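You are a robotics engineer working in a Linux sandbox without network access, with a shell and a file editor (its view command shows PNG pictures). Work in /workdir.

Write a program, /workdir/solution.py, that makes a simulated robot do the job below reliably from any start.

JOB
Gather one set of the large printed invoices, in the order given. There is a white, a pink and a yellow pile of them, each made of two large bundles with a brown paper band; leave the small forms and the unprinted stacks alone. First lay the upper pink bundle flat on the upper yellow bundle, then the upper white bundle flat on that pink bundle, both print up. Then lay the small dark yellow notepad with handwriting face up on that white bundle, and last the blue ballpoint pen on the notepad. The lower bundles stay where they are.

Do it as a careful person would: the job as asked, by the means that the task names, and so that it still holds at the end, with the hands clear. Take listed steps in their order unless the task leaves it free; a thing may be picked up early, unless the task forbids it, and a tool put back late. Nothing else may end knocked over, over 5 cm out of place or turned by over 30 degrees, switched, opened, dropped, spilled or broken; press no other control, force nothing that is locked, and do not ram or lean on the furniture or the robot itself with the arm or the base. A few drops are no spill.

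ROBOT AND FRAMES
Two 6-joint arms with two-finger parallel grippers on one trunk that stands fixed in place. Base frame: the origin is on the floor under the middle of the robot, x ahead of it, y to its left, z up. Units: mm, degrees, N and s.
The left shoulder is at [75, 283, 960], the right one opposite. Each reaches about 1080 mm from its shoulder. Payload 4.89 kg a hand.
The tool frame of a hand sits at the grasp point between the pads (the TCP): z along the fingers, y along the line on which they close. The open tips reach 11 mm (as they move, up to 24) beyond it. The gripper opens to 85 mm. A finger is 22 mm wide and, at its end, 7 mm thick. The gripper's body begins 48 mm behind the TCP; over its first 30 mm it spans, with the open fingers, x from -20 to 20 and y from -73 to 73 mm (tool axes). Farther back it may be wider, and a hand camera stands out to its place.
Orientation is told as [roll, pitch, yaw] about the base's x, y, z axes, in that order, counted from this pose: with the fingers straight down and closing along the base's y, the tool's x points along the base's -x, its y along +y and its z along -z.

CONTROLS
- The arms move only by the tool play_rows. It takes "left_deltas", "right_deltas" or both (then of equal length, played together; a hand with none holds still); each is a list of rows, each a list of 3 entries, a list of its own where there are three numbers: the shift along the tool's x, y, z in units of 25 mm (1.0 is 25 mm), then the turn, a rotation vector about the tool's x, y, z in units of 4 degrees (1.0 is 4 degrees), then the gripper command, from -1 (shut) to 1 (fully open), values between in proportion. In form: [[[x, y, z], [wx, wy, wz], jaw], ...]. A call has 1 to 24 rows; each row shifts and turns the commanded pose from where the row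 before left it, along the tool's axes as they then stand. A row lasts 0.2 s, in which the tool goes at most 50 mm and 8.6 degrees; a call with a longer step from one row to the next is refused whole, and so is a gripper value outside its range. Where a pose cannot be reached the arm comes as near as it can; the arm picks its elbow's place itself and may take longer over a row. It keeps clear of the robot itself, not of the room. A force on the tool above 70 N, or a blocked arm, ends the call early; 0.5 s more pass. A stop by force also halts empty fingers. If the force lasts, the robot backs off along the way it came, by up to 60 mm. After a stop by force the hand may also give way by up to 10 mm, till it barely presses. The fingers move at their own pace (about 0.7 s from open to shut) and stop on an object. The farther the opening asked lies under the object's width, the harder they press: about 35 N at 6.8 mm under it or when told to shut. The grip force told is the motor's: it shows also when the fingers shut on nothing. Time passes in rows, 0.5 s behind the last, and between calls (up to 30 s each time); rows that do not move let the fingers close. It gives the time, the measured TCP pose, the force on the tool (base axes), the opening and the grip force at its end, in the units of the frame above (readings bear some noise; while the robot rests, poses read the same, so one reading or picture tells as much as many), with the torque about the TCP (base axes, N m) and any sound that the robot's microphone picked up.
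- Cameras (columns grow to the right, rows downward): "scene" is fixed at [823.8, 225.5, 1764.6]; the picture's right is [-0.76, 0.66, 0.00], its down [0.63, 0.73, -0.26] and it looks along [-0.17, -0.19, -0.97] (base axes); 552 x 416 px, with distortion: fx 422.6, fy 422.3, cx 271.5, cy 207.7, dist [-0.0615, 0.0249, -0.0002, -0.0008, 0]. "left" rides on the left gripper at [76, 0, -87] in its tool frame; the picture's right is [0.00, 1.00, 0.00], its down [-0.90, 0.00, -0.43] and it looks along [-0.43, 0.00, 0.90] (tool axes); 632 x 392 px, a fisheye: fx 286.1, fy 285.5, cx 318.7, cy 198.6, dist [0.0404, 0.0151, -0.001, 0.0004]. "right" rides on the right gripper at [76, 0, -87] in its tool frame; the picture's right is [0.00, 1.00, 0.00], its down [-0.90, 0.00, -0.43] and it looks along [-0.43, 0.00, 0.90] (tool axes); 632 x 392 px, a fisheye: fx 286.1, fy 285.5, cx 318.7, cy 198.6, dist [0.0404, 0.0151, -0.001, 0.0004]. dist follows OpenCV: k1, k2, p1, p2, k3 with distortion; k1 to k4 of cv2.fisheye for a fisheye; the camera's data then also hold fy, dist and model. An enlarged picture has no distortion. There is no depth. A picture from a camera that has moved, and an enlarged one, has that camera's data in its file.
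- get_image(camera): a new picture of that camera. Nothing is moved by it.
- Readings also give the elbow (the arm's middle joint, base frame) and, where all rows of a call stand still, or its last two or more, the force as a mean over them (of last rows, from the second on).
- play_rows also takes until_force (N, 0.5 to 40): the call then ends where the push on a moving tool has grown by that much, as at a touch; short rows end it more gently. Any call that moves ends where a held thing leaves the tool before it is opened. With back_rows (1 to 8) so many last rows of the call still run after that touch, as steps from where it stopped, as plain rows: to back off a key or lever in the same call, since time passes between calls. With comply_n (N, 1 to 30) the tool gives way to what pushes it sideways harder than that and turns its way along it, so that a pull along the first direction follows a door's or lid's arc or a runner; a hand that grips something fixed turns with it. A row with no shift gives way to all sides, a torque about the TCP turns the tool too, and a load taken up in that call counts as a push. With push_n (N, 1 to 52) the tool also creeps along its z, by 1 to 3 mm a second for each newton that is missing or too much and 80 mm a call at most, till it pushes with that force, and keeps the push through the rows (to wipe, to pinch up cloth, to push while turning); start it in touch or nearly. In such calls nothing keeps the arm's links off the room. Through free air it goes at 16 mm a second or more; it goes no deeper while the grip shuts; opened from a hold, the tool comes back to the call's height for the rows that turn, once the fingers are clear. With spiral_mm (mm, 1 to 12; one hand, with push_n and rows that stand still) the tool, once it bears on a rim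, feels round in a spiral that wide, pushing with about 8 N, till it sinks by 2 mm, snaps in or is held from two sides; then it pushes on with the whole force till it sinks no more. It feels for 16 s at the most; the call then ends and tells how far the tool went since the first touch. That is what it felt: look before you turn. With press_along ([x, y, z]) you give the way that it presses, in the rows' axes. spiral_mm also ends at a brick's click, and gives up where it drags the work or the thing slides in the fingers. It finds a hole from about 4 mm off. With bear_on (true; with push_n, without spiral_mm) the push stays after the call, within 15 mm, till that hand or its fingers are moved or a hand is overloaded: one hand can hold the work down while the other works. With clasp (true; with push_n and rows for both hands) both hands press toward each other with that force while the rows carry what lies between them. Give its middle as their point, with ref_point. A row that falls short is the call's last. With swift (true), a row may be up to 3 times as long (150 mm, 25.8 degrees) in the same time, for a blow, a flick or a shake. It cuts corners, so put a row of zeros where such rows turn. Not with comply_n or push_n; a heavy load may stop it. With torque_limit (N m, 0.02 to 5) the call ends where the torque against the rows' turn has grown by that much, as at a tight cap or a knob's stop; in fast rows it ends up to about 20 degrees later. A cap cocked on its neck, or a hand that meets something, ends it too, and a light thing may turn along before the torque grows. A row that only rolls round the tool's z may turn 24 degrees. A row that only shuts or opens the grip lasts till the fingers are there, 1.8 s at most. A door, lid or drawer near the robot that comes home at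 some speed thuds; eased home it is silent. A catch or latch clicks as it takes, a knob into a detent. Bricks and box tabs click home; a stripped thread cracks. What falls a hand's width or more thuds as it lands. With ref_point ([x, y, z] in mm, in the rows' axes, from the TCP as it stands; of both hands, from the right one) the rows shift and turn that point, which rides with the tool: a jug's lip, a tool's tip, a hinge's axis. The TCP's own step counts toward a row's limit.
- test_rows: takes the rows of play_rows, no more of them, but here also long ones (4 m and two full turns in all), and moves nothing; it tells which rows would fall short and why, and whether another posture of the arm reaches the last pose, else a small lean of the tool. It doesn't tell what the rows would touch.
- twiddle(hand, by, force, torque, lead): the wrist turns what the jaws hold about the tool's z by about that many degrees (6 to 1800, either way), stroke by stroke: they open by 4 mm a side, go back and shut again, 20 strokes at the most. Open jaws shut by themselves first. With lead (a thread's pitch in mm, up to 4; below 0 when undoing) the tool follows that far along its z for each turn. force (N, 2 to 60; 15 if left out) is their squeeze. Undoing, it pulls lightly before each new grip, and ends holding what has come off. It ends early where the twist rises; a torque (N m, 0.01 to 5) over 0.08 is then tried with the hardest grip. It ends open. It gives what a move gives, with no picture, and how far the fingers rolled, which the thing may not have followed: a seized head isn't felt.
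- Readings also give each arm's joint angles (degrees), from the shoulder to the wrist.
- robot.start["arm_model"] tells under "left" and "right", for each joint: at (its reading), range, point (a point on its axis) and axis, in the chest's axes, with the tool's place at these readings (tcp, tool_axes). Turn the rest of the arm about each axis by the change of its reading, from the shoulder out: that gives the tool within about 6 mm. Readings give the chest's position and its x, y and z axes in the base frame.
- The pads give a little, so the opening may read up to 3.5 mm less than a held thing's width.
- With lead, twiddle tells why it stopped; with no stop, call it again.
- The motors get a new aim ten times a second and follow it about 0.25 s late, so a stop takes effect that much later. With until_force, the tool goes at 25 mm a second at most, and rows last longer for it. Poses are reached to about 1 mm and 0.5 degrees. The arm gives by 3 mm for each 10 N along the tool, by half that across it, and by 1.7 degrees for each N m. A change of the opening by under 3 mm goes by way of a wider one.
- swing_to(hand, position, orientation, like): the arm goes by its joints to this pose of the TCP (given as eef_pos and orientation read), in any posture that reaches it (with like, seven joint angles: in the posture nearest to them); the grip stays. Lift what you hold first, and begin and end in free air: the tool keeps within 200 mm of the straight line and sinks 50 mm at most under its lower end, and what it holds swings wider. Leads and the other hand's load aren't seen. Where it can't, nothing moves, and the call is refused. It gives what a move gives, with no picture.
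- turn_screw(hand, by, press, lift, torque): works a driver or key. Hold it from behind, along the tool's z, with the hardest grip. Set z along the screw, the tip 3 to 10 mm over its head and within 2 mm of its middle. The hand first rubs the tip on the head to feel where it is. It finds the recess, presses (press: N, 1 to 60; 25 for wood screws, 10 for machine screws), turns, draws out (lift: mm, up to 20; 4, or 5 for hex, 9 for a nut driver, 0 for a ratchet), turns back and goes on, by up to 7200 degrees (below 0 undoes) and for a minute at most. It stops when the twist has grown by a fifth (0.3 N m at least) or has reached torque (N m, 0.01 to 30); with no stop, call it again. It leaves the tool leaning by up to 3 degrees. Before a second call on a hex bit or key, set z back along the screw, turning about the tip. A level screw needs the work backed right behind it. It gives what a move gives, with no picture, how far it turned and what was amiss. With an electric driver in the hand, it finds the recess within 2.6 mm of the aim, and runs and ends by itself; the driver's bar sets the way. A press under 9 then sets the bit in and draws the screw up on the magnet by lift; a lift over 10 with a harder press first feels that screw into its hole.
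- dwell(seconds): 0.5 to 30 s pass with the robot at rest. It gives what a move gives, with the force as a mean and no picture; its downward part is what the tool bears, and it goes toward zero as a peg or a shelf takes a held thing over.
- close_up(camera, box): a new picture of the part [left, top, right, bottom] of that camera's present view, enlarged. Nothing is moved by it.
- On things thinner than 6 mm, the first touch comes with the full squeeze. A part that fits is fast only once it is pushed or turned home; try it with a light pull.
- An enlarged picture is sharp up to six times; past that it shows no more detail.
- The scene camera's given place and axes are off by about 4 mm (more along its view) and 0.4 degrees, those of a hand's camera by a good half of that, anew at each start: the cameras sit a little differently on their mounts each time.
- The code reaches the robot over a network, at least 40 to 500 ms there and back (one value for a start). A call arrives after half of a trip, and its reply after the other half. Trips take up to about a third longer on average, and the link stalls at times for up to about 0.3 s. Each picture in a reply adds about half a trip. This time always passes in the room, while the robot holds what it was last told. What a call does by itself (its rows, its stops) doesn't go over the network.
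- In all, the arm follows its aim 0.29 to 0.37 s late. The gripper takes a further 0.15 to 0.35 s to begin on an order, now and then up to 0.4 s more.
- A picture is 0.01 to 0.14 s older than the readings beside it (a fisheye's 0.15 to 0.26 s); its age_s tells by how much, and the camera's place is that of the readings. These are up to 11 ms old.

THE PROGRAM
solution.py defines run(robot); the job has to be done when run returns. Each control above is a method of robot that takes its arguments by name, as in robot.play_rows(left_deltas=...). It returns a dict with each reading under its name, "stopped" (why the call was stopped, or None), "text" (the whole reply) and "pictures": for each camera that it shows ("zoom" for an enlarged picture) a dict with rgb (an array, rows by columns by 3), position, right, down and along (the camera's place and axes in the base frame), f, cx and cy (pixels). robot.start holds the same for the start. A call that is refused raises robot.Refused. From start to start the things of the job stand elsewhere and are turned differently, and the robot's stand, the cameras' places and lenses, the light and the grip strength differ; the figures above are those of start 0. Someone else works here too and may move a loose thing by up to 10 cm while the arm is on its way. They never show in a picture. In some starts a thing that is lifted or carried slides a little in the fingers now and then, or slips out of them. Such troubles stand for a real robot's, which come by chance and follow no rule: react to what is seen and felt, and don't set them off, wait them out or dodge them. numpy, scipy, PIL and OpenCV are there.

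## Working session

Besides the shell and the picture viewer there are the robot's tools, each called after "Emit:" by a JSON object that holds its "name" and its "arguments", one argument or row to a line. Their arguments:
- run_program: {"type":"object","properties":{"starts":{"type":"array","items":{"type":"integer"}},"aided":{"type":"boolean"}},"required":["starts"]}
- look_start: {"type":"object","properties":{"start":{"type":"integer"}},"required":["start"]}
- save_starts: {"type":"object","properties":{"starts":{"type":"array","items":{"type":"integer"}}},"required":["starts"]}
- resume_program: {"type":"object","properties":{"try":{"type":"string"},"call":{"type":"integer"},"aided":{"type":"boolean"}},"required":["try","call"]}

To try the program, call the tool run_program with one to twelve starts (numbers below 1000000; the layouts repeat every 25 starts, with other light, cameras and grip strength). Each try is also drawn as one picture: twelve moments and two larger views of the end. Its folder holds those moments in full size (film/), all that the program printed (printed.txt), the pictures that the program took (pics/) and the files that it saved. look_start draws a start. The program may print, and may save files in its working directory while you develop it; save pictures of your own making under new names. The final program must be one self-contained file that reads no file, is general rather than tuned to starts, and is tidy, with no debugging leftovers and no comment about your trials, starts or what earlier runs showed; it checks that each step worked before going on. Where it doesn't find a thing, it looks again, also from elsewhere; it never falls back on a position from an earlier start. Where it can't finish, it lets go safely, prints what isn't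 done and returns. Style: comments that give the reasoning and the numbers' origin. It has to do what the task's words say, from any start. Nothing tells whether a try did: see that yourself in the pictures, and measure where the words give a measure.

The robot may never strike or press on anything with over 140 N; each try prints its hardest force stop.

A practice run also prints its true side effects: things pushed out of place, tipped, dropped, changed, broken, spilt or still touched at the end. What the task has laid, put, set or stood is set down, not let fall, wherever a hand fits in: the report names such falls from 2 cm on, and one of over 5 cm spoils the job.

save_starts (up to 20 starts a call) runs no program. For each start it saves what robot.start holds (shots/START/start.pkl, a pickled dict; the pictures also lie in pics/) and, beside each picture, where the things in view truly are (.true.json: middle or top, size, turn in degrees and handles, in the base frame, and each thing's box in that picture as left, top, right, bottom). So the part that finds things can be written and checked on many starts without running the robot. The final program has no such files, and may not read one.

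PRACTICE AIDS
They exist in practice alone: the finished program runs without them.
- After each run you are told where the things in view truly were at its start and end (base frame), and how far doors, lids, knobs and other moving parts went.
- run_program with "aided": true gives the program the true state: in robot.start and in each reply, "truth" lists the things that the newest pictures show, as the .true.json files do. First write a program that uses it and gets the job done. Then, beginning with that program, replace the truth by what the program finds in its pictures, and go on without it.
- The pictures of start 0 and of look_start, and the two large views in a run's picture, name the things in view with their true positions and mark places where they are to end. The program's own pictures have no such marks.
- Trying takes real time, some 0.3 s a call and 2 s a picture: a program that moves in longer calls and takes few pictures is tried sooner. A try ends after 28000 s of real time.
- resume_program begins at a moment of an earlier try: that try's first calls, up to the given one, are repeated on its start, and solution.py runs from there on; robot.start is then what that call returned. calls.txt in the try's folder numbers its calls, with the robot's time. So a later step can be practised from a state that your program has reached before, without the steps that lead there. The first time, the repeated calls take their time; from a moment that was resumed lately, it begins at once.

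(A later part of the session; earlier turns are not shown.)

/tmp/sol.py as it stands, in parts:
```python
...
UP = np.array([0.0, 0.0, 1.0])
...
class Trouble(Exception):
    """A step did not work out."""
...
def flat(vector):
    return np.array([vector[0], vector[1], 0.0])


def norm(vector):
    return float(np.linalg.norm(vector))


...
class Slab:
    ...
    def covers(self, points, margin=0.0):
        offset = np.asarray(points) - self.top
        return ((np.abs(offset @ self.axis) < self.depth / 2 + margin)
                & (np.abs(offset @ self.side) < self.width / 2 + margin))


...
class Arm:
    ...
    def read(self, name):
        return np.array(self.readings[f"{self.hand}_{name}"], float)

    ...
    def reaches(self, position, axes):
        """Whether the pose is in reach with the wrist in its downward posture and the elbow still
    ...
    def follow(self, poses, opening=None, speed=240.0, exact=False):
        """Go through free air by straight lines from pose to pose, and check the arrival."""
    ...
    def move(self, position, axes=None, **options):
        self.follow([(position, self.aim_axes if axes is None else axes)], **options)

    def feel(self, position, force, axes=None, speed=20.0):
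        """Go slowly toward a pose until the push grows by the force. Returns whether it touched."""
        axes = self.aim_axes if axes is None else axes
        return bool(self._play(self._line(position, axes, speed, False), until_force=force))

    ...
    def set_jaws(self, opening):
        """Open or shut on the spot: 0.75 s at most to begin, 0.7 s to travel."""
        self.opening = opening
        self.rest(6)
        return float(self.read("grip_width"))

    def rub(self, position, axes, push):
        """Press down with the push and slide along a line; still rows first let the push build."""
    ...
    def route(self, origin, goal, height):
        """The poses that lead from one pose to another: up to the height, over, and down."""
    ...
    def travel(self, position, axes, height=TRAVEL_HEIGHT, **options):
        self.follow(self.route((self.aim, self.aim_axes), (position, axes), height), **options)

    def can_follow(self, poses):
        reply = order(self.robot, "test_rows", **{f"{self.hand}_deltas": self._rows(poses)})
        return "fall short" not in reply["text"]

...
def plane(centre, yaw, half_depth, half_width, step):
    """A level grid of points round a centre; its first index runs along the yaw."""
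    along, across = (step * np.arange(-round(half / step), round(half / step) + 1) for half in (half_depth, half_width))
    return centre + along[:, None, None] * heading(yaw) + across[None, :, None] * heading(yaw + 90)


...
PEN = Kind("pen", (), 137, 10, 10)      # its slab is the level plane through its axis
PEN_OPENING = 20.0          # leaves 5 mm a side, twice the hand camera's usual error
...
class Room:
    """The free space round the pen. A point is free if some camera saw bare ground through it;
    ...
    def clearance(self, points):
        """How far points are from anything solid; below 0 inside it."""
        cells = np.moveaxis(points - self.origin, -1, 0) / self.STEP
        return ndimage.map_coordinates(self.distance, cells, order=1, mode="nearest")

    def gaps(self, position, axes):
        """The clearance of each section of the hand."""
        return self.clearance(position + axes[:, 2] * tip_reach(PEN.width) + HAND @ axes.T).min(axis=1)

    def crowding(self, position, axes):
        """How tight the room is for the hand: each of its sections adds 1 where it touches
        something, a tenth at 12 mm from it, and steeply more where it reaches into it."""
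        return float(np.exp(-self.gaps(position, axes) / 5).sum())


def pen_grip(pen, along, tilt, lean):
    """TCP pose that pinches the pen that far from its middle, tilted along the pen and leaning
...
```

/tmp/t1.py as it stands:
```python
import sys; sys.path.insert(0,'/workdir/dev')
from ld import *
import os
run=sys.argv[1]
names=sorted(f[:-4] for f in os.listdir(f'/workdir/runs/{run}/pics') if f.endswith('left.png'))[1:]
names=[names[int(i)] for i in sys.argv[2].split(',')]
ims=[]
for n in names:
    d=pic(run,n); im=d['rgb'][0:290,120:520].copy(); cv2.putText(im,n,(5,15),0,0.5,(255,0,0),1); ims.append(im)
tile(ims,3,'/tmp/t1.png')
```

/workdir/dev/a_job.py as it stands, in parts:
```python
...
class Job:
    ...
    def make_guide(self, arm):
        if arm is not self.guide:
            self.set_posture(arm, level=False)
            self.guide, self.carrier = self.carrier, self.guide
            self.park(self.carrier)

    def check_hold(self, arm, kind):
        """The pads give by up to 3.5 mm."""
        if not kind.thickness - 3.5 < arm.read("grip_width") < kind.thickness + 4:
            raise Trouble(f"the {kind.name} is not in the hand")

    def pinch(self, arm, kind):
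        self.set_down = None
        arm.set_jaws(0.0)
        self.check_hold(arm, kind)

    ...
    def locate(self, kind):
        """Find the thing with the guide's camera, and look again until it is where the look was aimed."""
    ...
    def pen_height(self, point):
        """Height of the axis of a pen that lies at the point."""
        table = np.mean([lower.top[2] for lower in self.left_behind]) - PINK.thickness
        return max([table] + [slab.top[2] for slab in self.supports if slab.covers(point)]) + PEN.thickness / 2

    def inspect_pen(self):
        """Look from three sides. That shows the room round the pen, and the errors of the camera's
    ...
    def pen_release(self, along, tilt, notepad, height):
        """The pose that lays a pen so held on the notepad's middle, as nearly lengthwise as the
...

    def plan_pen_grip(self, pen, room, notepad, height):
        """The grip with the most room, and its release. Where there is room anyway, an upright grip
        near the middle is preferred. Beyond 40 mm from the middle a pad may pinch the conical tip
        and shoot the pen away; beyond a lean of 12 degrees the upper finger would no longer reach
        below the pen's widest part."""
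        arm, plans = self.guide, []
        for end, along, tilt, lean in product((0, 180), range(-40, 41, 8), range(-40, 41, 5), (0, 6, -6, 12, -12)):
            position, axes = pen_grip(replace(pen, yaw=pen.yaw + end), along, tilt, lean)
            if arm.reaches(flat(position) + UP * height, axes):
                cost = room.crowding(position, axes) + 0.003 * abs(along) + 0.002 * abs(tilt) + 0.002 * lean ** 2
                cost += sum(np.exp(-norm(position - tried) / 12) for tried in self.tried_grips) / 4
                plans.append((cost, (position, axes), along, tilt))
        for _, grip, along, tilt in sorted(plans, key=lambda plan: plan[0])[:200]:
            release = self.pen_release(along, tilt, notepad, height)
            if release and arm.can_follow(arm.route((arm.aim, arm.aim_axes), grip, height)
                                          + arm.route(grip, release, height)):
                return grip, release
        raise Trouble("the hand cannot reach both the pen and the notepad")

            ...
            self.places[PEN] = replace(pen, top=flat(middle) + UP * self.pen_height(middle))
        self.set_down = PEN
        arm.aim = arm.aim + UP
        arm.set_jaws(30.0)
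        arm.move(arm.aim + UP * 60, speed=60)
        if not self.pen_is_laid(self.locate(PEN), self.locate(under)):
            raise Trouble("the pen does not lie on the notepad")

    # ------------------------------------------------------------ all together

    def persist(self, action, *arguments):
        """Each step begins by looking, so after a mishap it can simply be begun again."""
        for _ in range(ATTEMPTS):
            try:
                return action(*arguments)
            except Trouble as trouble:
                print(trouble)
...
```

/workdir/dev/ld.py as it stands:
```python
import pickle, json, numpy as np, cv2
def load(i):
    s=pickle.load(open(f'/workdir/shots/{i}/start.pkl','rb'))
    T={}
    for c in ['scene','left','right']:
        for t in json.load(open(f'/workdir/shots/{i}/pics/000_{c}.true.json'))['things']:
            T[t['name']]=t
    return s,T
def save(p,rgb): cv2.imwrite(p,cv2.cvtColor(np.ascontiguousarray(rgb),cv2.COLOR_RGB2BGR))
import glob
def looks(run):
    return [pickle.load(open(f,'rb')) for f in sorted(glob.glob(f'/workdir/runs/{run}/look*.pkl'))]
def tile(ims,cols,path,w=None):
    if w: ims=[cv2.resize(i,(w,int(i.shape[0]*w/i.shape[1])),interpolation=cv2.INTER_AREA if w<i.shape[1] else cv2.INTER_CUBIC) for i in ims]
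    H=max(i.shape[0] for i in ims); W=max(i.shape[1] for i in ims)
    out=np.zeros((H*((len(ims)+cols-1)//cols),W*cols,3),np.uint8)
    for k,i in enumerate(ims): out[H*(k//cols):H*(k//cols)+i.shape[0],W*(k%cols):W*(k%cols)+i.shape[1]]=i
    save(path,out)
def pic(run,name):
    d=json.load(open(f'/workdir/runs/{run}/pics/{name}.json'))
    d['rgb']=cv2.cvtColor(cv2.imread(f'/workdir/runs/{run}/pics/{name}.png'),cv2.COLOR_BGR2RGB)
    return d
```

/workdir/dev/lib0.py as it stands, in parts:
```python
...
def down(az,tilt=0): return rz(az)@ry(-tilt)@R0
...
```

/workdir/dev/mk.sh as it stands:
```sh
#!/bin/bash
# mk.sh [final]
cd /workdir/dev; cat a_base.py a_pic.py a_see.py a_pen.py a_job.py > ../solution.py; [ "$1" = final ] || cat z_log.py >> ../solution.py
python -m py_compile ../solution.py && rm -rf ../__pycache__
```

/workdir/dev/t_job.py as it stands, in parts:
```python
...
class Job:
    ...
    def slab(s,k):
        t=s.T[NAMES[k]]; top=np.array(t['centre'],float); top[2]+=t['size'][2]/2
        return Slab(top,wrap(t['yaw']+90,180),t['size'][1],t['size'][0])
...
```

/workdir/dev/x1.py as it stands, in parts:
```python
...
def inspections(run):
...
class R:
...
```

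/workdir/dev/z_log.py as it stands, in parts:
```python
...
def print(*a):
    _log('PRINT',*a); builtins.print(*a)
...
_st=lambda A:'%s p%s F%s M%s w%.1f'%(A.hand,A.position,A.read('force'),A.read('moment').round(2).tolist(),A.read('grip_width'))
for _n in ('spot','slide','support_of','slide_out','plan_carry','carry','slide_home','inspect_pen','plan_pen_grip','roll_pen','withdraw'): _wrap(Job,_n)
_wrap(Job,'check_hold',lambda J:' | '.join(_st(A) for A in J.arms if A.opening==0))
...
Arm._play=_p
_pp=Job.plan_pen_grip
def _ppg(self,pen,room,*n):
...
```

```bash
cd /workdir; grep -v '    fit' runs/023_start2/log.txt | awk '$1>350 && $1<540' | cut -c1-190 | grep -v "^[0-9]* spot" | grep -v "^left\|^right\|plan_pen_grip\|withdraw"; echo; grep -v '    fit' runs/023_start7/log.txt | awk '$1>440 && $1<540' | cut -c1-190 | grep -v "^[0-9]* spot"; grep -h plan_carry runs/023*/log.txt | sed 's/.*-> (\([-0-9.]*\),.*/\1/' | tr '\n' ' '; python /tmp/t1.py 023_start2 3,6,7,10,11,12,13,14,15
```

```text
364 inspect_pen () -> (S([880.3 142.3 765.8] -179.3), ) 
364 crowding 0.38 gap 11
376 feel ([826.3 146.6 784. ], 3.0) -> True left p[827.1 145.5 788.4] F[0.4 0.8 1. ] M[-0.01, -0.02, -0.01] w19.6
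378 set_jaws (0.0) -> 12.5 left p[827.1 145.5 788.4] F[-0.4  0.2 -0.2] M[0.0, -0.01, 0.0] w12.5
378 check_hold (left, pen) -> None left p[827.1 145.5 788.4] F[-0.4  0.2 -0.2] M[0.0, -0.01, 0.0] w12.5
382 STOPPED stopped in row 12 (left hand): the held thing left the tool; the commanded pose is now the measured one left p[826.2 145.4 890.1] F[-0.5 -0.1 -0.4] M[0.03, 0.0, 0.02] w0.0 clock:
382 PRINT the left hand did not get to [826. 147. 888.] (stopped in row 12 (left hand): the held thing left the tool; the commanded pose is now the measured one)
384 set_jaws (30.0) -> 30.2 left p[826.3 145.4 890. ] F[ 0.3  0.7 -0.4] M[-0.01, -0.02, 0.01] w30.2
408 inspect_pen () -> (S([873.8 131.2 765.8] 174.0), ) 
408 crowding 0.62 gap 5
418 feel ([857.8 133.1 792.9], 2.5) -> False left p[857.6 134.  795.8] F[-0.1 -0.8  0. ] M[0.04, 0.0, 0.03] w3.5
420 roll_pen (S([873.8 131.2 765.8] 174.0), , 888.0) -> False 
430 feel ([820.7 141.7 784. ], 3.0) -> True left p[820.2 141.2 788.4] F[0.5 0.6 1.3] M[0.02, -0.04, -0.04] w19.9
433 set_jaws (0.0) -> 0.0 left p[820.1 141.2 788.4] F[0.2 0.5 0.3] M[0.02, -0.04, -0.05] w0.0
433 check_hold (left, pen) !! the pen is not in the hand
433 PRINT the pen is not in the hand
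435 set_jaws (30.0) -> 29.7 left p[820.1 141.1 788.9] F[ 0.5 -0.8  1.4] M[-0.01, -0.01, 0.0] w29.7
462 inspect_pen () -> (S([930.2 152.1 765.8] 174.0), ) 
462 crowding 0.60 gap 7
475 feel ([928.8 156.2 790.1], 2.5) -> True left p[928.7 154.4 794.2] F[0.  0.3 0.3] M[0.0, 0.0, -0.01] w4.5
478 rub ([926.7 136.3 794.2], z[0.09, -0.01, -1.0], 4.0) -> None left p[926.9 134.8 794.4] F[-0.4  1.   3.4] M[0.01, 0.0, 0.01] w4.5
480 roll_pen (S([930.2 152.1 765.8] 174.0), , 888.0) -> True 
495 inspect_pen () -> (S([929.2 135.3 765.8] 172.0), ) 
495 crowding 3.90 gap -4
509 feel ([923.1 136.4 792.9], 2.5) -> True left p[924.4 136.2 795.3] F[ 0.7 -0.3  0.4] M[0.01, 0.02, 0.03] w2.9
511 rub ([925.8 156.2 795.3], z[0.23, -0.21, -0.95], 4.0) -> None left p[927.4 156.3 794.9] F[0.4 0.2 3.6] M[-0.02, 0.0, 0.01] w2.9
514 roll_pen (S([929.2 135.3 765.8] 172.0), , 888.0) -> True 
529 inspect_pen () -> (S([930.9 143.9 765.8] 171.0), ) 
529 crowding 1.37 gap 3

443 PRINT INJECTED drop of pen at 0.20 [887.2  63.1 889. ]
446 set_jaws (30.0) -> 29.9 left p[887.2  63.1 889. ] F[-0.3  0.7  0.4] M[-0.03, 0.0, 0.02] w29.9
455 withdraw () -> None 
486 inspect_pen () -> (S([913.8  16.9 765.8] -79.7), ) 
486 plan_pen_grip (S([913.8  16.9 765.8] -79.7), , S([ 738.9 -318.8  811.7] -3.3), 888.1) -> (([904.6  39.3 789.3], z[0.13, 0.37, -0.92]), ([ 737.5 -342.5  838.3], z[-0.02, -0.34, -0.94])) 
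486 crowding 21.26 gap -11
486 roll_pen (S([913.8  16.9 765.8] -79.7), , 888.1) -> False 
495 feel ([904.6  39.3 784.3], 3.0) -> True right p[905.2  39.1 815.8] F[0.2 0.1 0.4] M[0.0, 0.0, 0.01] w20.2
495 PRINT the fingers do not get down to the pen
505 withdraw () -> None 
524 inspect_pen () -> (S([913.8  16.9 765.8] -80.0), ) 
524 plan_pen_grip (S([913.8  16.9 765.8] -80.0), , S([ 738.9 -318.8  811.7] -3.3), 888.1) -> (([904.7  39.3 789.3], z[0.13, 0.37, -0.92]), ([ 737.5 -342.5  838.3], z[-0.02, -0.34, -0.94])) 
524 crowding 21.15 gap -11
524 roll_pen (S([913.8  16.9 765.8] -80.0), , 888.1) -> False 
533 feel ([904.7  39.3 784.3], 3.0) -> True right p[906.3  38.2 816.4] F[-1.3  0.1  0.1] M[0.0, -0.01, -0.02] w20.1
533 PRINT the fingers do not get down to the pen
-25.0 -15.0 -15.0 -15.0 -15.0 -15.0 25.0 25.0 25.0 -15.0 -15.0 -15.0 
```

View /tmp/t1.png

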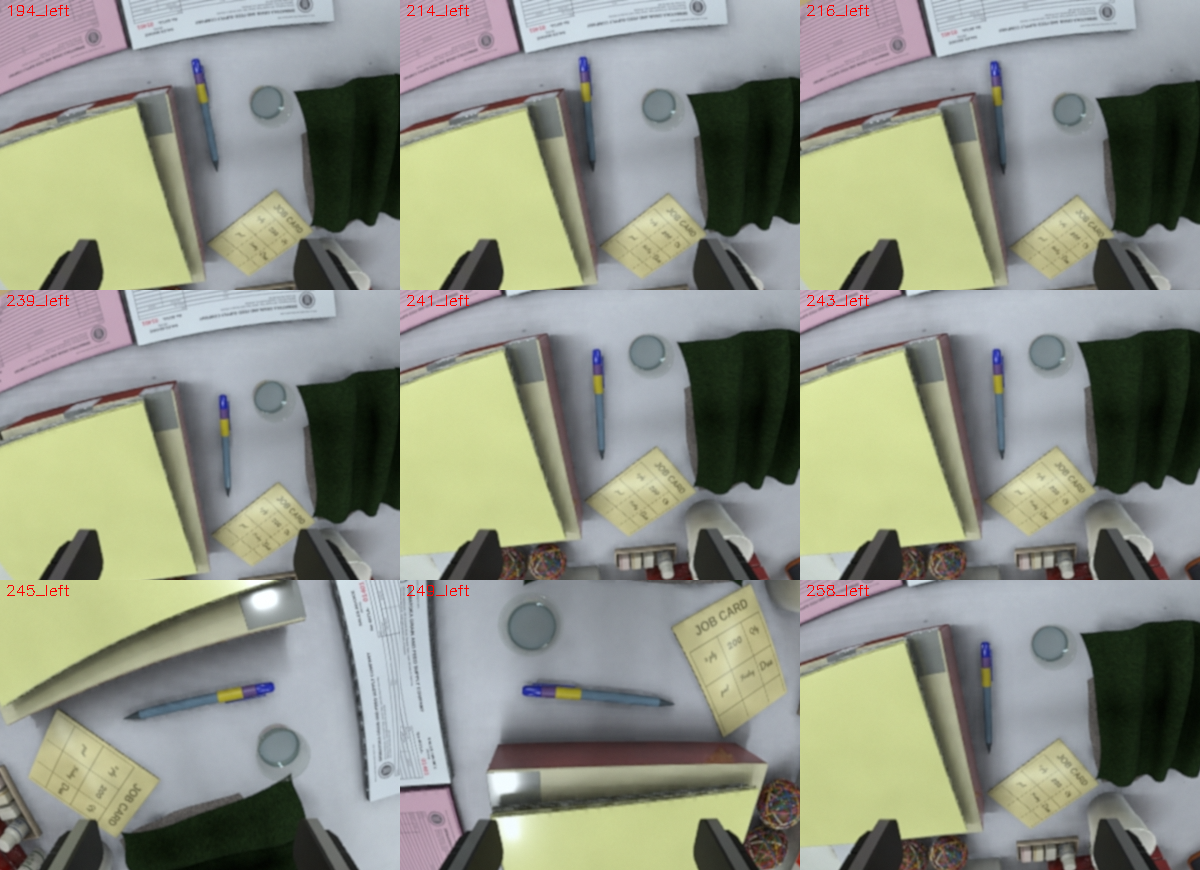

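```bash
cd /workdir/dev && python - <<'E'
s=open('a_job.py').read()
i=s.index('    def plan_pen_grip(self'); j=s.index('    # ------------------------------------------------------------ all together')
s=s[:i]+'''    def pen_grips(self, pen, room, height):
        """The grips in reach as (cost, pose, along, tilt), the one with the most room first. Where
        there is room anyway, an upright grip near the middle is preferred. Beyond 40 mm from the
        middle a pad may pinch the conical tip and shoot the pen away; beyond a lean of 12 degrees
        the upper finger would no longer reach below the pen's widest part."""
        grips = []
        for end, along, tilt, lean in product((0, 180), range(-40, 41, 8), range(-40, 41, 5), (0, 6, -6, 12, -12)):
            position, axes = pen_grip(replace(pen, yaw=pen.yaw + end), along, tilt, lean)
            if self.guide.reaches(flat(position) + UP * height, axes):
                cost = room.crowding(position, axes) + 0.003 * abs(along) + 0.002 * abs(tilt) + 0.002 * lean ** 2
                cost += sum(np.exp(-norm(position - tried) / 12) for tried in self.tried_grips) / 4
                grips.append((cost, (position, axes), along, tilt))
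        if not grips:
            raise Trouble("the pen is out of reach")
        return sorted(grips, key=lambda grip: grip[0])

    def pen_route(self, grip, release, notepad, height):
        """Up, over the flat piles to 250 mm beside the notepad, and from there down a slope. A pen
        that slips on that way lands where it can be picked up, and does not fall far onto the stack."""
        position, axes = release
        beside = position + notepad.side * np.clip((grip[0] - position) @ notepad.side, -250, 250)
        return self.guide.route(grip, (flat(beside) + UP * height, axes), height) + [(position + UP * 10, axes)]

    def plan_pen(self, pen, room, notepad, height):
        """The best grip from which the arm gets to the notepad, and its release."""
        arm = self.guide
        for _, grip, along, tilt in self.pen_grips(pen, room, height)[:200]:
            release = self.pen_release(along, tilt, notepad, height)
            if release and arm.can_follow(arm.route((arm.aim, arm.aim_axes), grip, height)
                                          + self.pen_route(grip, release, notepad, height)):
                return grip, release
        raise Trouble("the hand cannot reach both the pen and the notepad")

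    def plan_nudge(self, pen, room, height):
        """The stroke that leads to the best grip, 20 mm aside or up to 120 mm lengthwise, with the
        pose for pressing on the pen's crest; or None where no stroke promises a better grip.
        Turned across the pen, the hand is 40 mm wide, not 130, so it gets in close beside a wall."""
        cost_after = lambda stroke: self.pen_grips(replace(pen, top=pen.top + stroke), room, height)[0][0]
        length, parts = plane(pen.top, pen.yaw, PEN.depth / 2, 0, 5.0), np.linspace(0.5, 1, 5)[:, None]
        strokes = [way * line for line in (pen.side * 20, pen.axis * 40, pen.axis * 80, pen.axis * 120)
                   for way in (1, -1)]
        plans = [(cost_after(0) - 0.1, None)]
        for stroke in strokes:
            if room.clearance(length + parts * stroke).min() < PEN.width / 2 + 2:
                continue
            # Aside it rolls half as far as the finger goes, so it begins 4 mm ahead of the fingertip's middle.
            crest = pen.top + UP * PEN.thickness - pen.side * (stroke @ pen.side) / 5
            presses = [(max(room.crowding(position + stroke * part, axes) for part in (0, 0.5, 1)) + 0.01 * abs(lean),
                        position, axes)
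                       for end, tilt, lean in product((90, -90), (-10, 0, 10), range(-35, 36, 5))
                       for position, axes in [pen_grip(replace(pen, top=crest, yaw=pen.yaw + end), 0, tilt, lean)]
                       if all(self.guide.reaches(flat(position + stroke * part) + UP * height, axes) for part in (0, 1))]
            if presses:
                _, position, axes = min(presses, key=lambda press: press[0])
                plans.append((cost_after(stroke) + 0.002 * norm(stroke), (stroke, position, axes)))
        return min(plans, key=lambda plan: plan[0])[1]

    def nudge_pen(self, stroke, position, axes, height):
        """Move the pen under the shut fingertips. It is 10 mm thick: a touch 5 mm early is
        something else, and 8 mm late the fingers have missed it."""
        arm = self.guide
        arm.travel(flat(position) + UP * height, axes, height, opening=4.0, exact=True)
        if arm.feel(position - UP * 10, 2.5, speed=25) and -8 < arm.position[2] - position[2] < 5:
            arm.aim = flat(position) + UP * arm.position[2]
            arm.rub(arm.aim + stroke, axes, 4.0)
        arm.move(flat(arm.aim) + UP * height, speed=60)

    def pen_is_laid(self, pen, notepad):
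        return notepad.covers(pen.top, -25) and notepad.covers([pen.front, 2 * pen.top - pen.front], 12).all()

    def lay_pen(self, _, under):
        notepad, pen = self.places[under], self.locate(PEN)
        if self.set_down is PEN and self.pen_is_laid(pen, notepad):
            return
        # The pen goes in one hand all the way; take the arm whose longer reach is the shorter.
        arm = min(self.arms, key=lambda arm: max(norm(flat(end.top - arm.base)) for end in (pen, notepad)))
        self.make_guide(arm)
        # The tips reach 24 mm beyond the TCP; they keep 25 mm over all that the pen may swing across.
        height = 49 + max(slab.top[2] for slab in self.supports
                          if slab.covers(notepad.top) or slab.covers(pen.top, 120))
        for nudges_left in (3, 2, 1, 0):
            pen, room = self.inspect_pen()
            grip, release = self.plan_pen(pen, room, notepad, height)
            # The fingers need their opening's 5 mm a side, and the camera may be 3 mm off.
            nudge = nudges_left and room.gaps(*grip).min() < 8 and self.plan_nudge(pen, room, height)
            if not nudge:
                break
            self.nudge_pen(*nudge, height)
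        position, axes = grip
        self.tried_grips.append(position)       # should the step be begun again, another grip is tried

        arm.travel(flat(position) + UP * height, axes, height, opening=PEN_OPENING, exact=True)
        arm.feel(position - UP * 5, 3.0, speed=25)
        if arm.position[2] > position[2] + 5:
            raise Trouble("the fingers do not get down to the pen")
        # The lower finger of a leaning hand rises as it shuts by 5 mm; the hand follows it down.
        arm.aim = flat(position) + UP * (arm.position[2] - 5 * abs(axes[2, 1]))
        self.pinch(arm, PEN)
        try:
            lift, *onward = self.pen_route(grip, release, notepad, height)
            arm.move(*lift, speed=60)
            arm.follow(onward, speed=130, exact=True)
            self.check_hold(arm, PEN)
            if not arm.feel(release[0] - UP * 8, 2.5, speed=12):
                raise Trouble("there is nothing under the pen to set it on")
        finally:
            middle = arm.position + arm.axes @ axes.T @ (pen.top - position)
            self.places[PEN] = replace(pen, top=flat(middle) + UP * self.pen_height(middle))
        self.set_down = PEN
        arm.aim = arm.aim + UP
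        arm.set_jaws(30.0)
        arm.move(arm.aim + UP * 60, speed=60)
        if not self.pen_is_laid(self.locate(PEN), self.locate(under)):
            raise Trouble("the pen does not lie on the notepad")

'''+s[j:]
open('a_job.py','w').write(s)
z=open('z_log.py').read().replace("'plan_pen_grip','roll_pen'","'plan_pen','plan_nudge'").replace('Job.plan_pen_grip','Job.plan_pen')
open('z_log.py','w').write(z)
E
./mk.sh final; cp ../solution.py /tmp/sol.py; cat > x2.py <<'E'
# offline: the nudge plan at the inspections of given runs
from x1 import *
np.set_printoptions(precision=1,suppress=True)
for run in sys.argv[1:]:
    for k,(s,pen,pics,sup,pad,hand) in enumerate(inspections(run)):
        if k>4: break
        room=Room(pics,pen,sup); job=Job(R(s)); job.guide=job.arms[hand=='right']
        t=time.time(); g=job.pen_grips(pen,room,888)[0]; gap=room.gaps(*g[1]).min()
        n=job.plan_nudge(pen,room,888) if gap<8 else 'no need'
        txt=n if not isinstance(n,tuple) else 'stroke %s z%s gaps %s'%(n[0],n[2][:,2],[round(room.gaps(n[1]+n[0]*p,n[2]).min()) for p in (0,1)])
        print(run,k,pen.top.round(),round(pen.yaw),'cost %.2f gap %.0f'%(g[0],gap),txt,'%.1fs'%(time.time()-t),flush=True)
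E
python x2.py 023_start7 023_start2 017_start{55,59,57}
```

```text
023_start7 0 [976. 132. 766.] 0 cost 1.66 gap 2 stroke [ 0. 20.  0.] z[ 0.3 -0.2 -1. ] gaps [7, 19] 1.3s
023_start7 1 [977. 143. 766.] 0 cost 0.72 gap 8 no need 0.3s
023_start7 2 [914.  17. 766.] -80 cost 21.67 gap -11 None 0.3s
023_start7 3 [914.  17. 766.] -80 cost 21.57 gap -11 None 0.4s
023_start7 4 [914.  17. 766.] -80 cost 21.57 gap -11 None 0.6s
023_start2 0 [878. 135. 766.] -179 cost 1.45 gap 4 stroke [-0.3 20.  -0. ] z[ 0.  -0.2 -1. ] gaps [9, 15] 1.1s
023_start2 1 [880. 142. 766.] -179 cost 0.82 gap 9 no need 0.2s
023_start2 2 [874. 131. 766.] 174 cost 1.07 gap 5 stroke [ 2.1 19.9 -0. ] z[ 0.5 -0.2 -0.8] gaps [5, 19] 1.1s
023_start2 3 [930. 152. 766.] 174 cost 0.94 gap 7 stroke [ 2.1 19.9 -0. ] z[ 0.2  0.2 -1. ] gaps [7, 11] 1.1s
023_start2 4 [929. 135. 766.] 172 cost 4.37 gap -4 stroke [ 2.8 19.8 -0. ] z[ 0.1 -0.2 -1. ] gaps [10, 9] 1.2s
017_start55 0 [942. 214. 766.] 177 cost 0.61 gap 11 no need 0.2s
017_start55 1 [943. 232. 766.] 177 cost 0.69 gap 5 None 0.8s
017_start55 2 [945. 250. 766.] 177 cost 0.58 gap 9 no need 0.2s
017_start55 3 [945. 249. 766.] 177 cost 0.62 gap 9 no need 0.2s
017_start55 4 [947. 253. 766.] -182 cost 0.89 gap 5 stroke [ -0.7 -20.    0. ] z[ 0.2  0.2 -1. ] gaps [6, 20] 0.6s
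017_start59 0 [926. 182. 766.] -2 cost 1.55 gap 4 stroke [ 0.7 20.   0. ] z[ 0.2 -0.2 -1. ] gaps [6, 17] 1.0s
017_start59 1 [928. 193. 766.] -2 cost 0.57 gap 12 no need 0.2s
017_start59 2 [928. 207. 766.] 0 cost 0.38 gap 13 no need 0.3s
017_start59 3 [916. 208. 766.] -2 cost 0.28 gap 17 no need 0.3s
017_start59 4 [914. 206. 766.] -3 cost 0.30 gap 15 no need 0.3s
017_start57 0 [974. 132. 766.] 0 cost 0.97 gap 9 no need 0.3s
017_start57 1 [974. 143. 766.] 0 cost 0.70 gap 7 stroke [ 0. 20.  0.] z[ 0.3 -0.2 -1. ] gaps [17, 10] 1.0s
017_start57 2 [975. 143. 766.] 0 cost 0.48 gap 14 no need 0.2s
```

```bash
cd /workdir; wc -l dev/*.py; ls runs | tail -20
```

```text
   276 dev/a_base.py
   513 dev/a_job.py
   104 dev/a_pen.py
    68 dev/a_pic.py
   178 dev/a_see.py
    14 dev/data.py
    22 dev/e1.py
    28 dev/e2.py
    39 dev/e3.py
    13 dev/e4.py
    35 dev/kin.py
    22 dev/ld.py
    60 dev/lib0.py
    21 dev/mkpen.py
    14 dev/mkres.py
   133 dev/t_job.py
    10 dev/v1.py
    18 dev/v2.py
    17 dev/v3.py
    13 dev/v4.py
    12 dev/v5.py
    18 dev/v6.py
    26 dev/v7.py
    12 dev/v8.py
    25 dev/v9.py
    33 dev/w1.py
    13 dev/w2.py
    14 dev/w3.py
    14 dev/w4.py
    13 dev/w5.py
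     7 dev/w6.py
    50 dev/x1.py
    11 dev/x2.py
    32 dev/z_inj.py
    49 dev/z_log.py
  1927 total
017_start50
017_start51
017_start52
017_start54
017_start55
017_start57
017_start58
017_start59
018_start59
019_start10
019_start12
019_start5
019_start6
020_start6
021_start6
022_start6
023_start2
023_start5
023_start6
023_start7
```

```bash
cd /workdir; cat dev/a_base.py
```

```text
"""Gather one set of invoices: pink on yellow, white on pink, notepad on white, pen on notepad.

A bundle (letter size) and the notepad are far wider than the gripper and lie flat, so they are
moved the way a person does it with one hand: two fingertips slide the top one until it juts out
over the edge of its pile, a level hand pinches the part that juts out, carries it low and sets
it down jutting out again (the lower finger needs that room), and the fingertips slide it home.
One arm, the guide, points down: it looks and slides. The other, the carrier, lies level.
All lengths are in mm, angles in degrees, forces in N, in the robot's base frame.
"""
from dataclasses import dataclass, replace
from itertools import product

import cv2
import numpy as np
from scipy import ndimage
from scipy.optimize import least_squares
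from scipy.spatial.transform import Rotation

UP = np.array([0.0, 0.0, 1.0])
TOOL_DOWN = np.diag([-1.0, 1.0, -1.0])      # tool axes at orientation [0, 0, 0]
CAMERA_ON_HAND = np.array([76.0, 0.0, -87.0])
WORK_MIDDLE = np.array([780.0, 0.0, 800.0])  # where both arms reach on a desk; pictures give the true heights
TRAVEL_HEIGHT = 930.0                        # a TCP this high clears stacks of paper on a desk


class Trouble(Exception):
    """A step did not work out."""


def order(robot, control, **arguments):
    """Call one of the robot's controls. A refusal is trouble like any other."""
    try:
        return getattr(robot, control)(**arguments)
    except robot.Refused as refusal:
        raise Trouble(f"{control} was refused: {refusal}") from None


# ---------------------------------------------------------------- geometry

def heading(angle):
    return np.array([np.cos(np.radians(angle)), np.sin(np.radians(angle)), 0.0])


def bearing(vector):
    return float(np.degrees(np.arctan2(vector[1], vector[0])))


def wrap(angle, period=360.0):
    return (angle + period / 2) % period - period / 2


def turn(axis, angle):
    return Rotation.from_euler(axis, angle, degrees=True).as_matrix()


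def flat(vector):
    return np.array([vector[0], vector[1], 0.0])


def norm(vector):
    return float(np.linalg.norm(vector))


def pointing_down(azimuth, tilt=0.0):
    """Tool axes with the fingers down, their tips swung toward the azimuth by the tilt."""
    return turn("z", azimuth) @ turn("y", -tilt) @ TOOL_DOWN


@dataclass
class Slab:
    """A flat rectangular thing: the middle of its top face, and the bearing of its depth axis,
    which is the axis that points away from the robot when the thing lies as wanted."""
    top: np.ndarray
    yaw: float
    depth: float
    width: float

    @property
    def axis(self):
        return heading(self.yaw)

    @property
    def side(self):
        return heading(self.yaw + 90)

    @property
    def front(self):
        """The middle of the edge that faces the robot."""
        return self.top - self.axis * self.depth / 2

    def at_height(self, z):
        return replace(self, top=flat(self.top) + UP * z)

    def covers(self, points, margin=0.0):
        offset = np.asarray(points) - self.top
        return ((np.abs(offset @ self.axis) < self.depth / 2 + margin)
                & (np.abs(offset @ self.side) < self.width / 2 + margin))


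# ---------------------------------------------------------------- arms

def tip_reach(opening):
    """How far the fingertips reach beyond the TCP: 11 mm wide open, 24 shut, on the arc of a
    57 mm link whose pivot lies 5 mm outside the shut pad's joint."""
    return float(np.sqrt(57.0 ** 2 - (opening / 2 - 5) ** 2) - 32.7)


class Arm:
    """One arm. Rows go on from the commanded pose, not the measured one, so that pose is kept."""

    def __init__(self, robot, readings, hand):
        self.robot, self.readings, self.hand = robot, readings, hand
        self.sign = 1.0 if hand == "left" else -1.0
        self.opening = 85.0
        self.is_level = False
        model = robot.start["arm_model"][hand]
        joints, axes = np.array(model["point"]), np.array(model["axis"])
        self.base = joints[0] + robot.start["chest position"]
        in_plane = lambda v: norm(v - axes[1] * (v @ axes[1]))
        self.span = in_plane(joints[3] - joints[1]) + in_plane(joints[4] - joints[3])
        self.offset = abs((joints[5] - joints[0]) @ axes[1])
        self.wrist_link = abs((joints[6] - joints[5]) @ axes[5])
        self.hand_length = abs((model["tcp"] - joints[5]) @ axes[6])
        self.adopt()

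    def read(self, name):
        return np.array(self.readings[f"{self.hand}_{name}"], float)

    @property
    def position(self):
        return self.read("eef_pos")

    @property
    def axes(self):
        return Rotation.from_euler("xyz", self.read("orientation"), degrees=True).as_matrix() @ TOOL_DOWN

    def adopt(self):
        """Take the measured pose as the commanded one, as the robot does after a stop."""
        self.aim, self.aim_axes = self.position, self.axes

    def toward(self, point):
        """Bearing of the plane in which the arm stands when it works at the point."""
        line = flat(point - self.base)
        return bearing(line) + self.sign * np.degrees(np.arcsin(min(1.0, self.offset / norm(line))))

    def roll(self, position, axes):
        """How far a hand that points down is turned out of the arm's plane."""
        return wrap(bearing(axes[:, 1]) - 90 - self.toward(position))

    def reaches(self, position, axes):
        """Whether the pose is in reach with the wrist in its downward posture and the elbow still
        bent by some 25 degrees (97.5 % of the span), short of which the arm tracks badly. The
        last joint turns 175 degrees either way."""
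        wrist = position - axes[:, 2] * self.hand_length
        normal = heading(self.toward(wrist) + 90)
        link = np.cross(axes[:, 2], normal)
        inner = wrist - self.wrist_link * link / norm(link) - self.base
        return norm(inner - normal * (inner @ normal)) < 0.975 * self.span and abs(self.roll(position, axes)) < 145

    def _rows(self, poses):
        rows, position, axes = [], self.aim, self.aim_axes
        for new_position, new_axes in poses:
            shift = axes.T @ (new_position - position) / 25
            twist = Rotation.from_matrix(axes.T @ new_axes).as_rotvec(degrees=True) / 4
            rows.append([shift.tolist(), twist.tolist(), float(self.opening / 42.5 - 1)])
            position, axes = new_position, new_axes
        return rows

    def _line(self, position, axes, speed, eased, start=None):
        """Poses 0.2 s apart on a straight line; eased ones start and end slowly."""
        origin, origin_axes = start or (self.aim, self.aim_axes)
        twist = Rotation.from_matrix(origin_axes.T @ axes).as_rotvec()
        seconds = max(norm(position - origin) / speed, np.degrees(norm(twist)) / min(40.0, speed / 2))
        count = max(1, int(np.ceil(seconds / 0.2)))
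        steps = np.r_[0.5, np.ones(count - 1), 0.5] if eased else np.ones(count)
        return [(origin + (position - origin) * part,
                 origin_axes @ Rotation.from_rotvec(twist * part).as_matrix())
                for part in np.cumsum(steps) / steps.sum()]

    def _play(self, poses, **options):
        """Play poses, 24 to a call. Returns why the robot stopped early, or None."""
        for first in range(0, len(poses), 24):
            part = poses[first:first + 24]
            reply = order(self.robot, "play_rows", **{f"{self.hand}_deltas": self._rows(part)}, **options)
            self.readings.update(reply)
            self.aim, self.aim_axes = part[-1]
            if reply["stopped"]:
                self.adopt()
                return reply["stopped"]
        return None

    def follow(self, poses, opening=None, speed=240.0, exact=False):
        """Go through free air by straight lines from pose to pose, and check the arrival."""
        if opening is not None:
            self.opening = opening
        path = [(self.aim, self.aim_axes)]
        for position, axes in poses:
            path += self._line(position, axes, speed, True, path[-1])
        goal = path[-1]
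        stopped = self._play(path[1:] + [goal] * 2)
        if stopped and "held thing" in stopped and self.opening > 0:
            # Open fingers that were splayed on paper count as holding it, so leaving it is no loss.
            return self.follow(poses, speed=speed, exact=exact)
        if not stopped and (0 if exact else 6) < norm(self.position - goal[0]) < 25:
            self.adopt()        # take out what is left between the aim and the true pose
            stopped = self._play([goal] * 2)
        if stopped or norm(self.position - goal[0]) > 8:
            self.adopt()
            raise Trouble(f"the {self.hand} hand did not get to {np.round(goal[0])} ({stopped or 'out of reach'})")

    def move(self, position, axes=None, **options):
        self.follow([(position, self.aim_axes if axes is None else axes)], **options)

    def feel(self, position, force, axes=None, speed=20.0):
        """Go slowly toward a pose until the push grows by the force. Returns whether it touched."""
        axes = self.aim_axes if axes is None else axes
        touched = bool(self._play(self._line(position, axes, speed, False), until_force=force))
        if norm(self.position - self.aim) > 8:      # it was out of reach
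            self.adopt()
        return touched

    def rest(self, rows=4):
        """Stand still. The force that comes with this is a mean, not a single reading."""
        self._play([(self.aim, self.aim_axes)] * rows)
        return self.read("force")

    def set_jaws(self, opening):
        """Open or shut on the spot: 0.75 s at most to begin, 0.7 s to travel."""
        self.opening = opening
        self.rest(6)
        return float(self.read("grip_width"))

    def rub(self, position, axes, push):
        """Press down with the push and slide along a line; still rows first let the push build."""
        poses = self._line(position, axes, 35.0, True)
        while poses:
            part, poses = poses[:19], poses[19:]
            self._play([(self.aim, self.aim_axes)] * 3 + part + [part[-1]] * 2,
                       push_n=push, press_along=(self.aim_axes.T @ -UP).tolist())
        self.aim = flat(self.aim) + UP * self.position[2]

    def route(self, origin, goal, height):
        """The poses that lead from one pose to another: up to the height, over, and down."""
        (start, start_axes), (end, end_axes) = origin, goal
        if norm(flat(end - start)) < 30 and norm(end_axes - start_axes) < 0.3:
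            return [goal]
        height = max(height, min(start[2], end[2]))
        stops = [(flat(start) + UP * height, start_axes)] if start[2] < height - 1 else []
        twist = self.roll(*goal) - self.roll(*origin)
        if not self.is_level and abs(twist) > 130:
            # The short way round may pass the last joint's limit, so turn by halves. Halfway the
            # hand may lean any way, which is in reach up to some 700 mm from the shoulder.
            middle = flat(start + end) / 2 + UP * height
            middle -= heading(self.toward(middle)) * max(0.0, norm(flat(middle - self.base)) - 700)
            stops.append((middle, turn("z", twist / 2 + self.toward(middle) - self.toward(start)) @ start_axes))
        if end[2] < height - 1:
            stops.append((flat(end) + UP * height, end_axes))
        return stops + [goal]

    def travel(self, position, axes, height=TRAVEL_HEIGHT, **options):
        self.follow(self.route((self.aim, self.aim_axes), (position, axes), height), **options)

    def can_follow(self, poses):
        reply = order(self.robot, "test_rows", **{f"{self.hand}_deltas": self._rows(poses)})
        return "fall short" not in reply["text"]

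    def swing(self, position, axes, like):
        """Change the arm's posture on the way to a pose."""
        orientation = Rotation.from_matrix(axes @ TOOL_DOWN.T).as_euler("xyz", degrees=True)
        self.readings.update(order(self.robot, "swing_to", hand=self.hand, position=position.tolist(),
                                   orientation=orientation.tolist(), like=like))
        self.adopt()

    def lying_level(self, azimuth, dip=0.0):
        """Tool axes with the jaws closing vertically and the camera toward the robot's middle."""
        return turn("z", azimuth) @ turn("y", dip - 90) @ turn("z", 90 * self.sign) @ TOOL_DOWN
```

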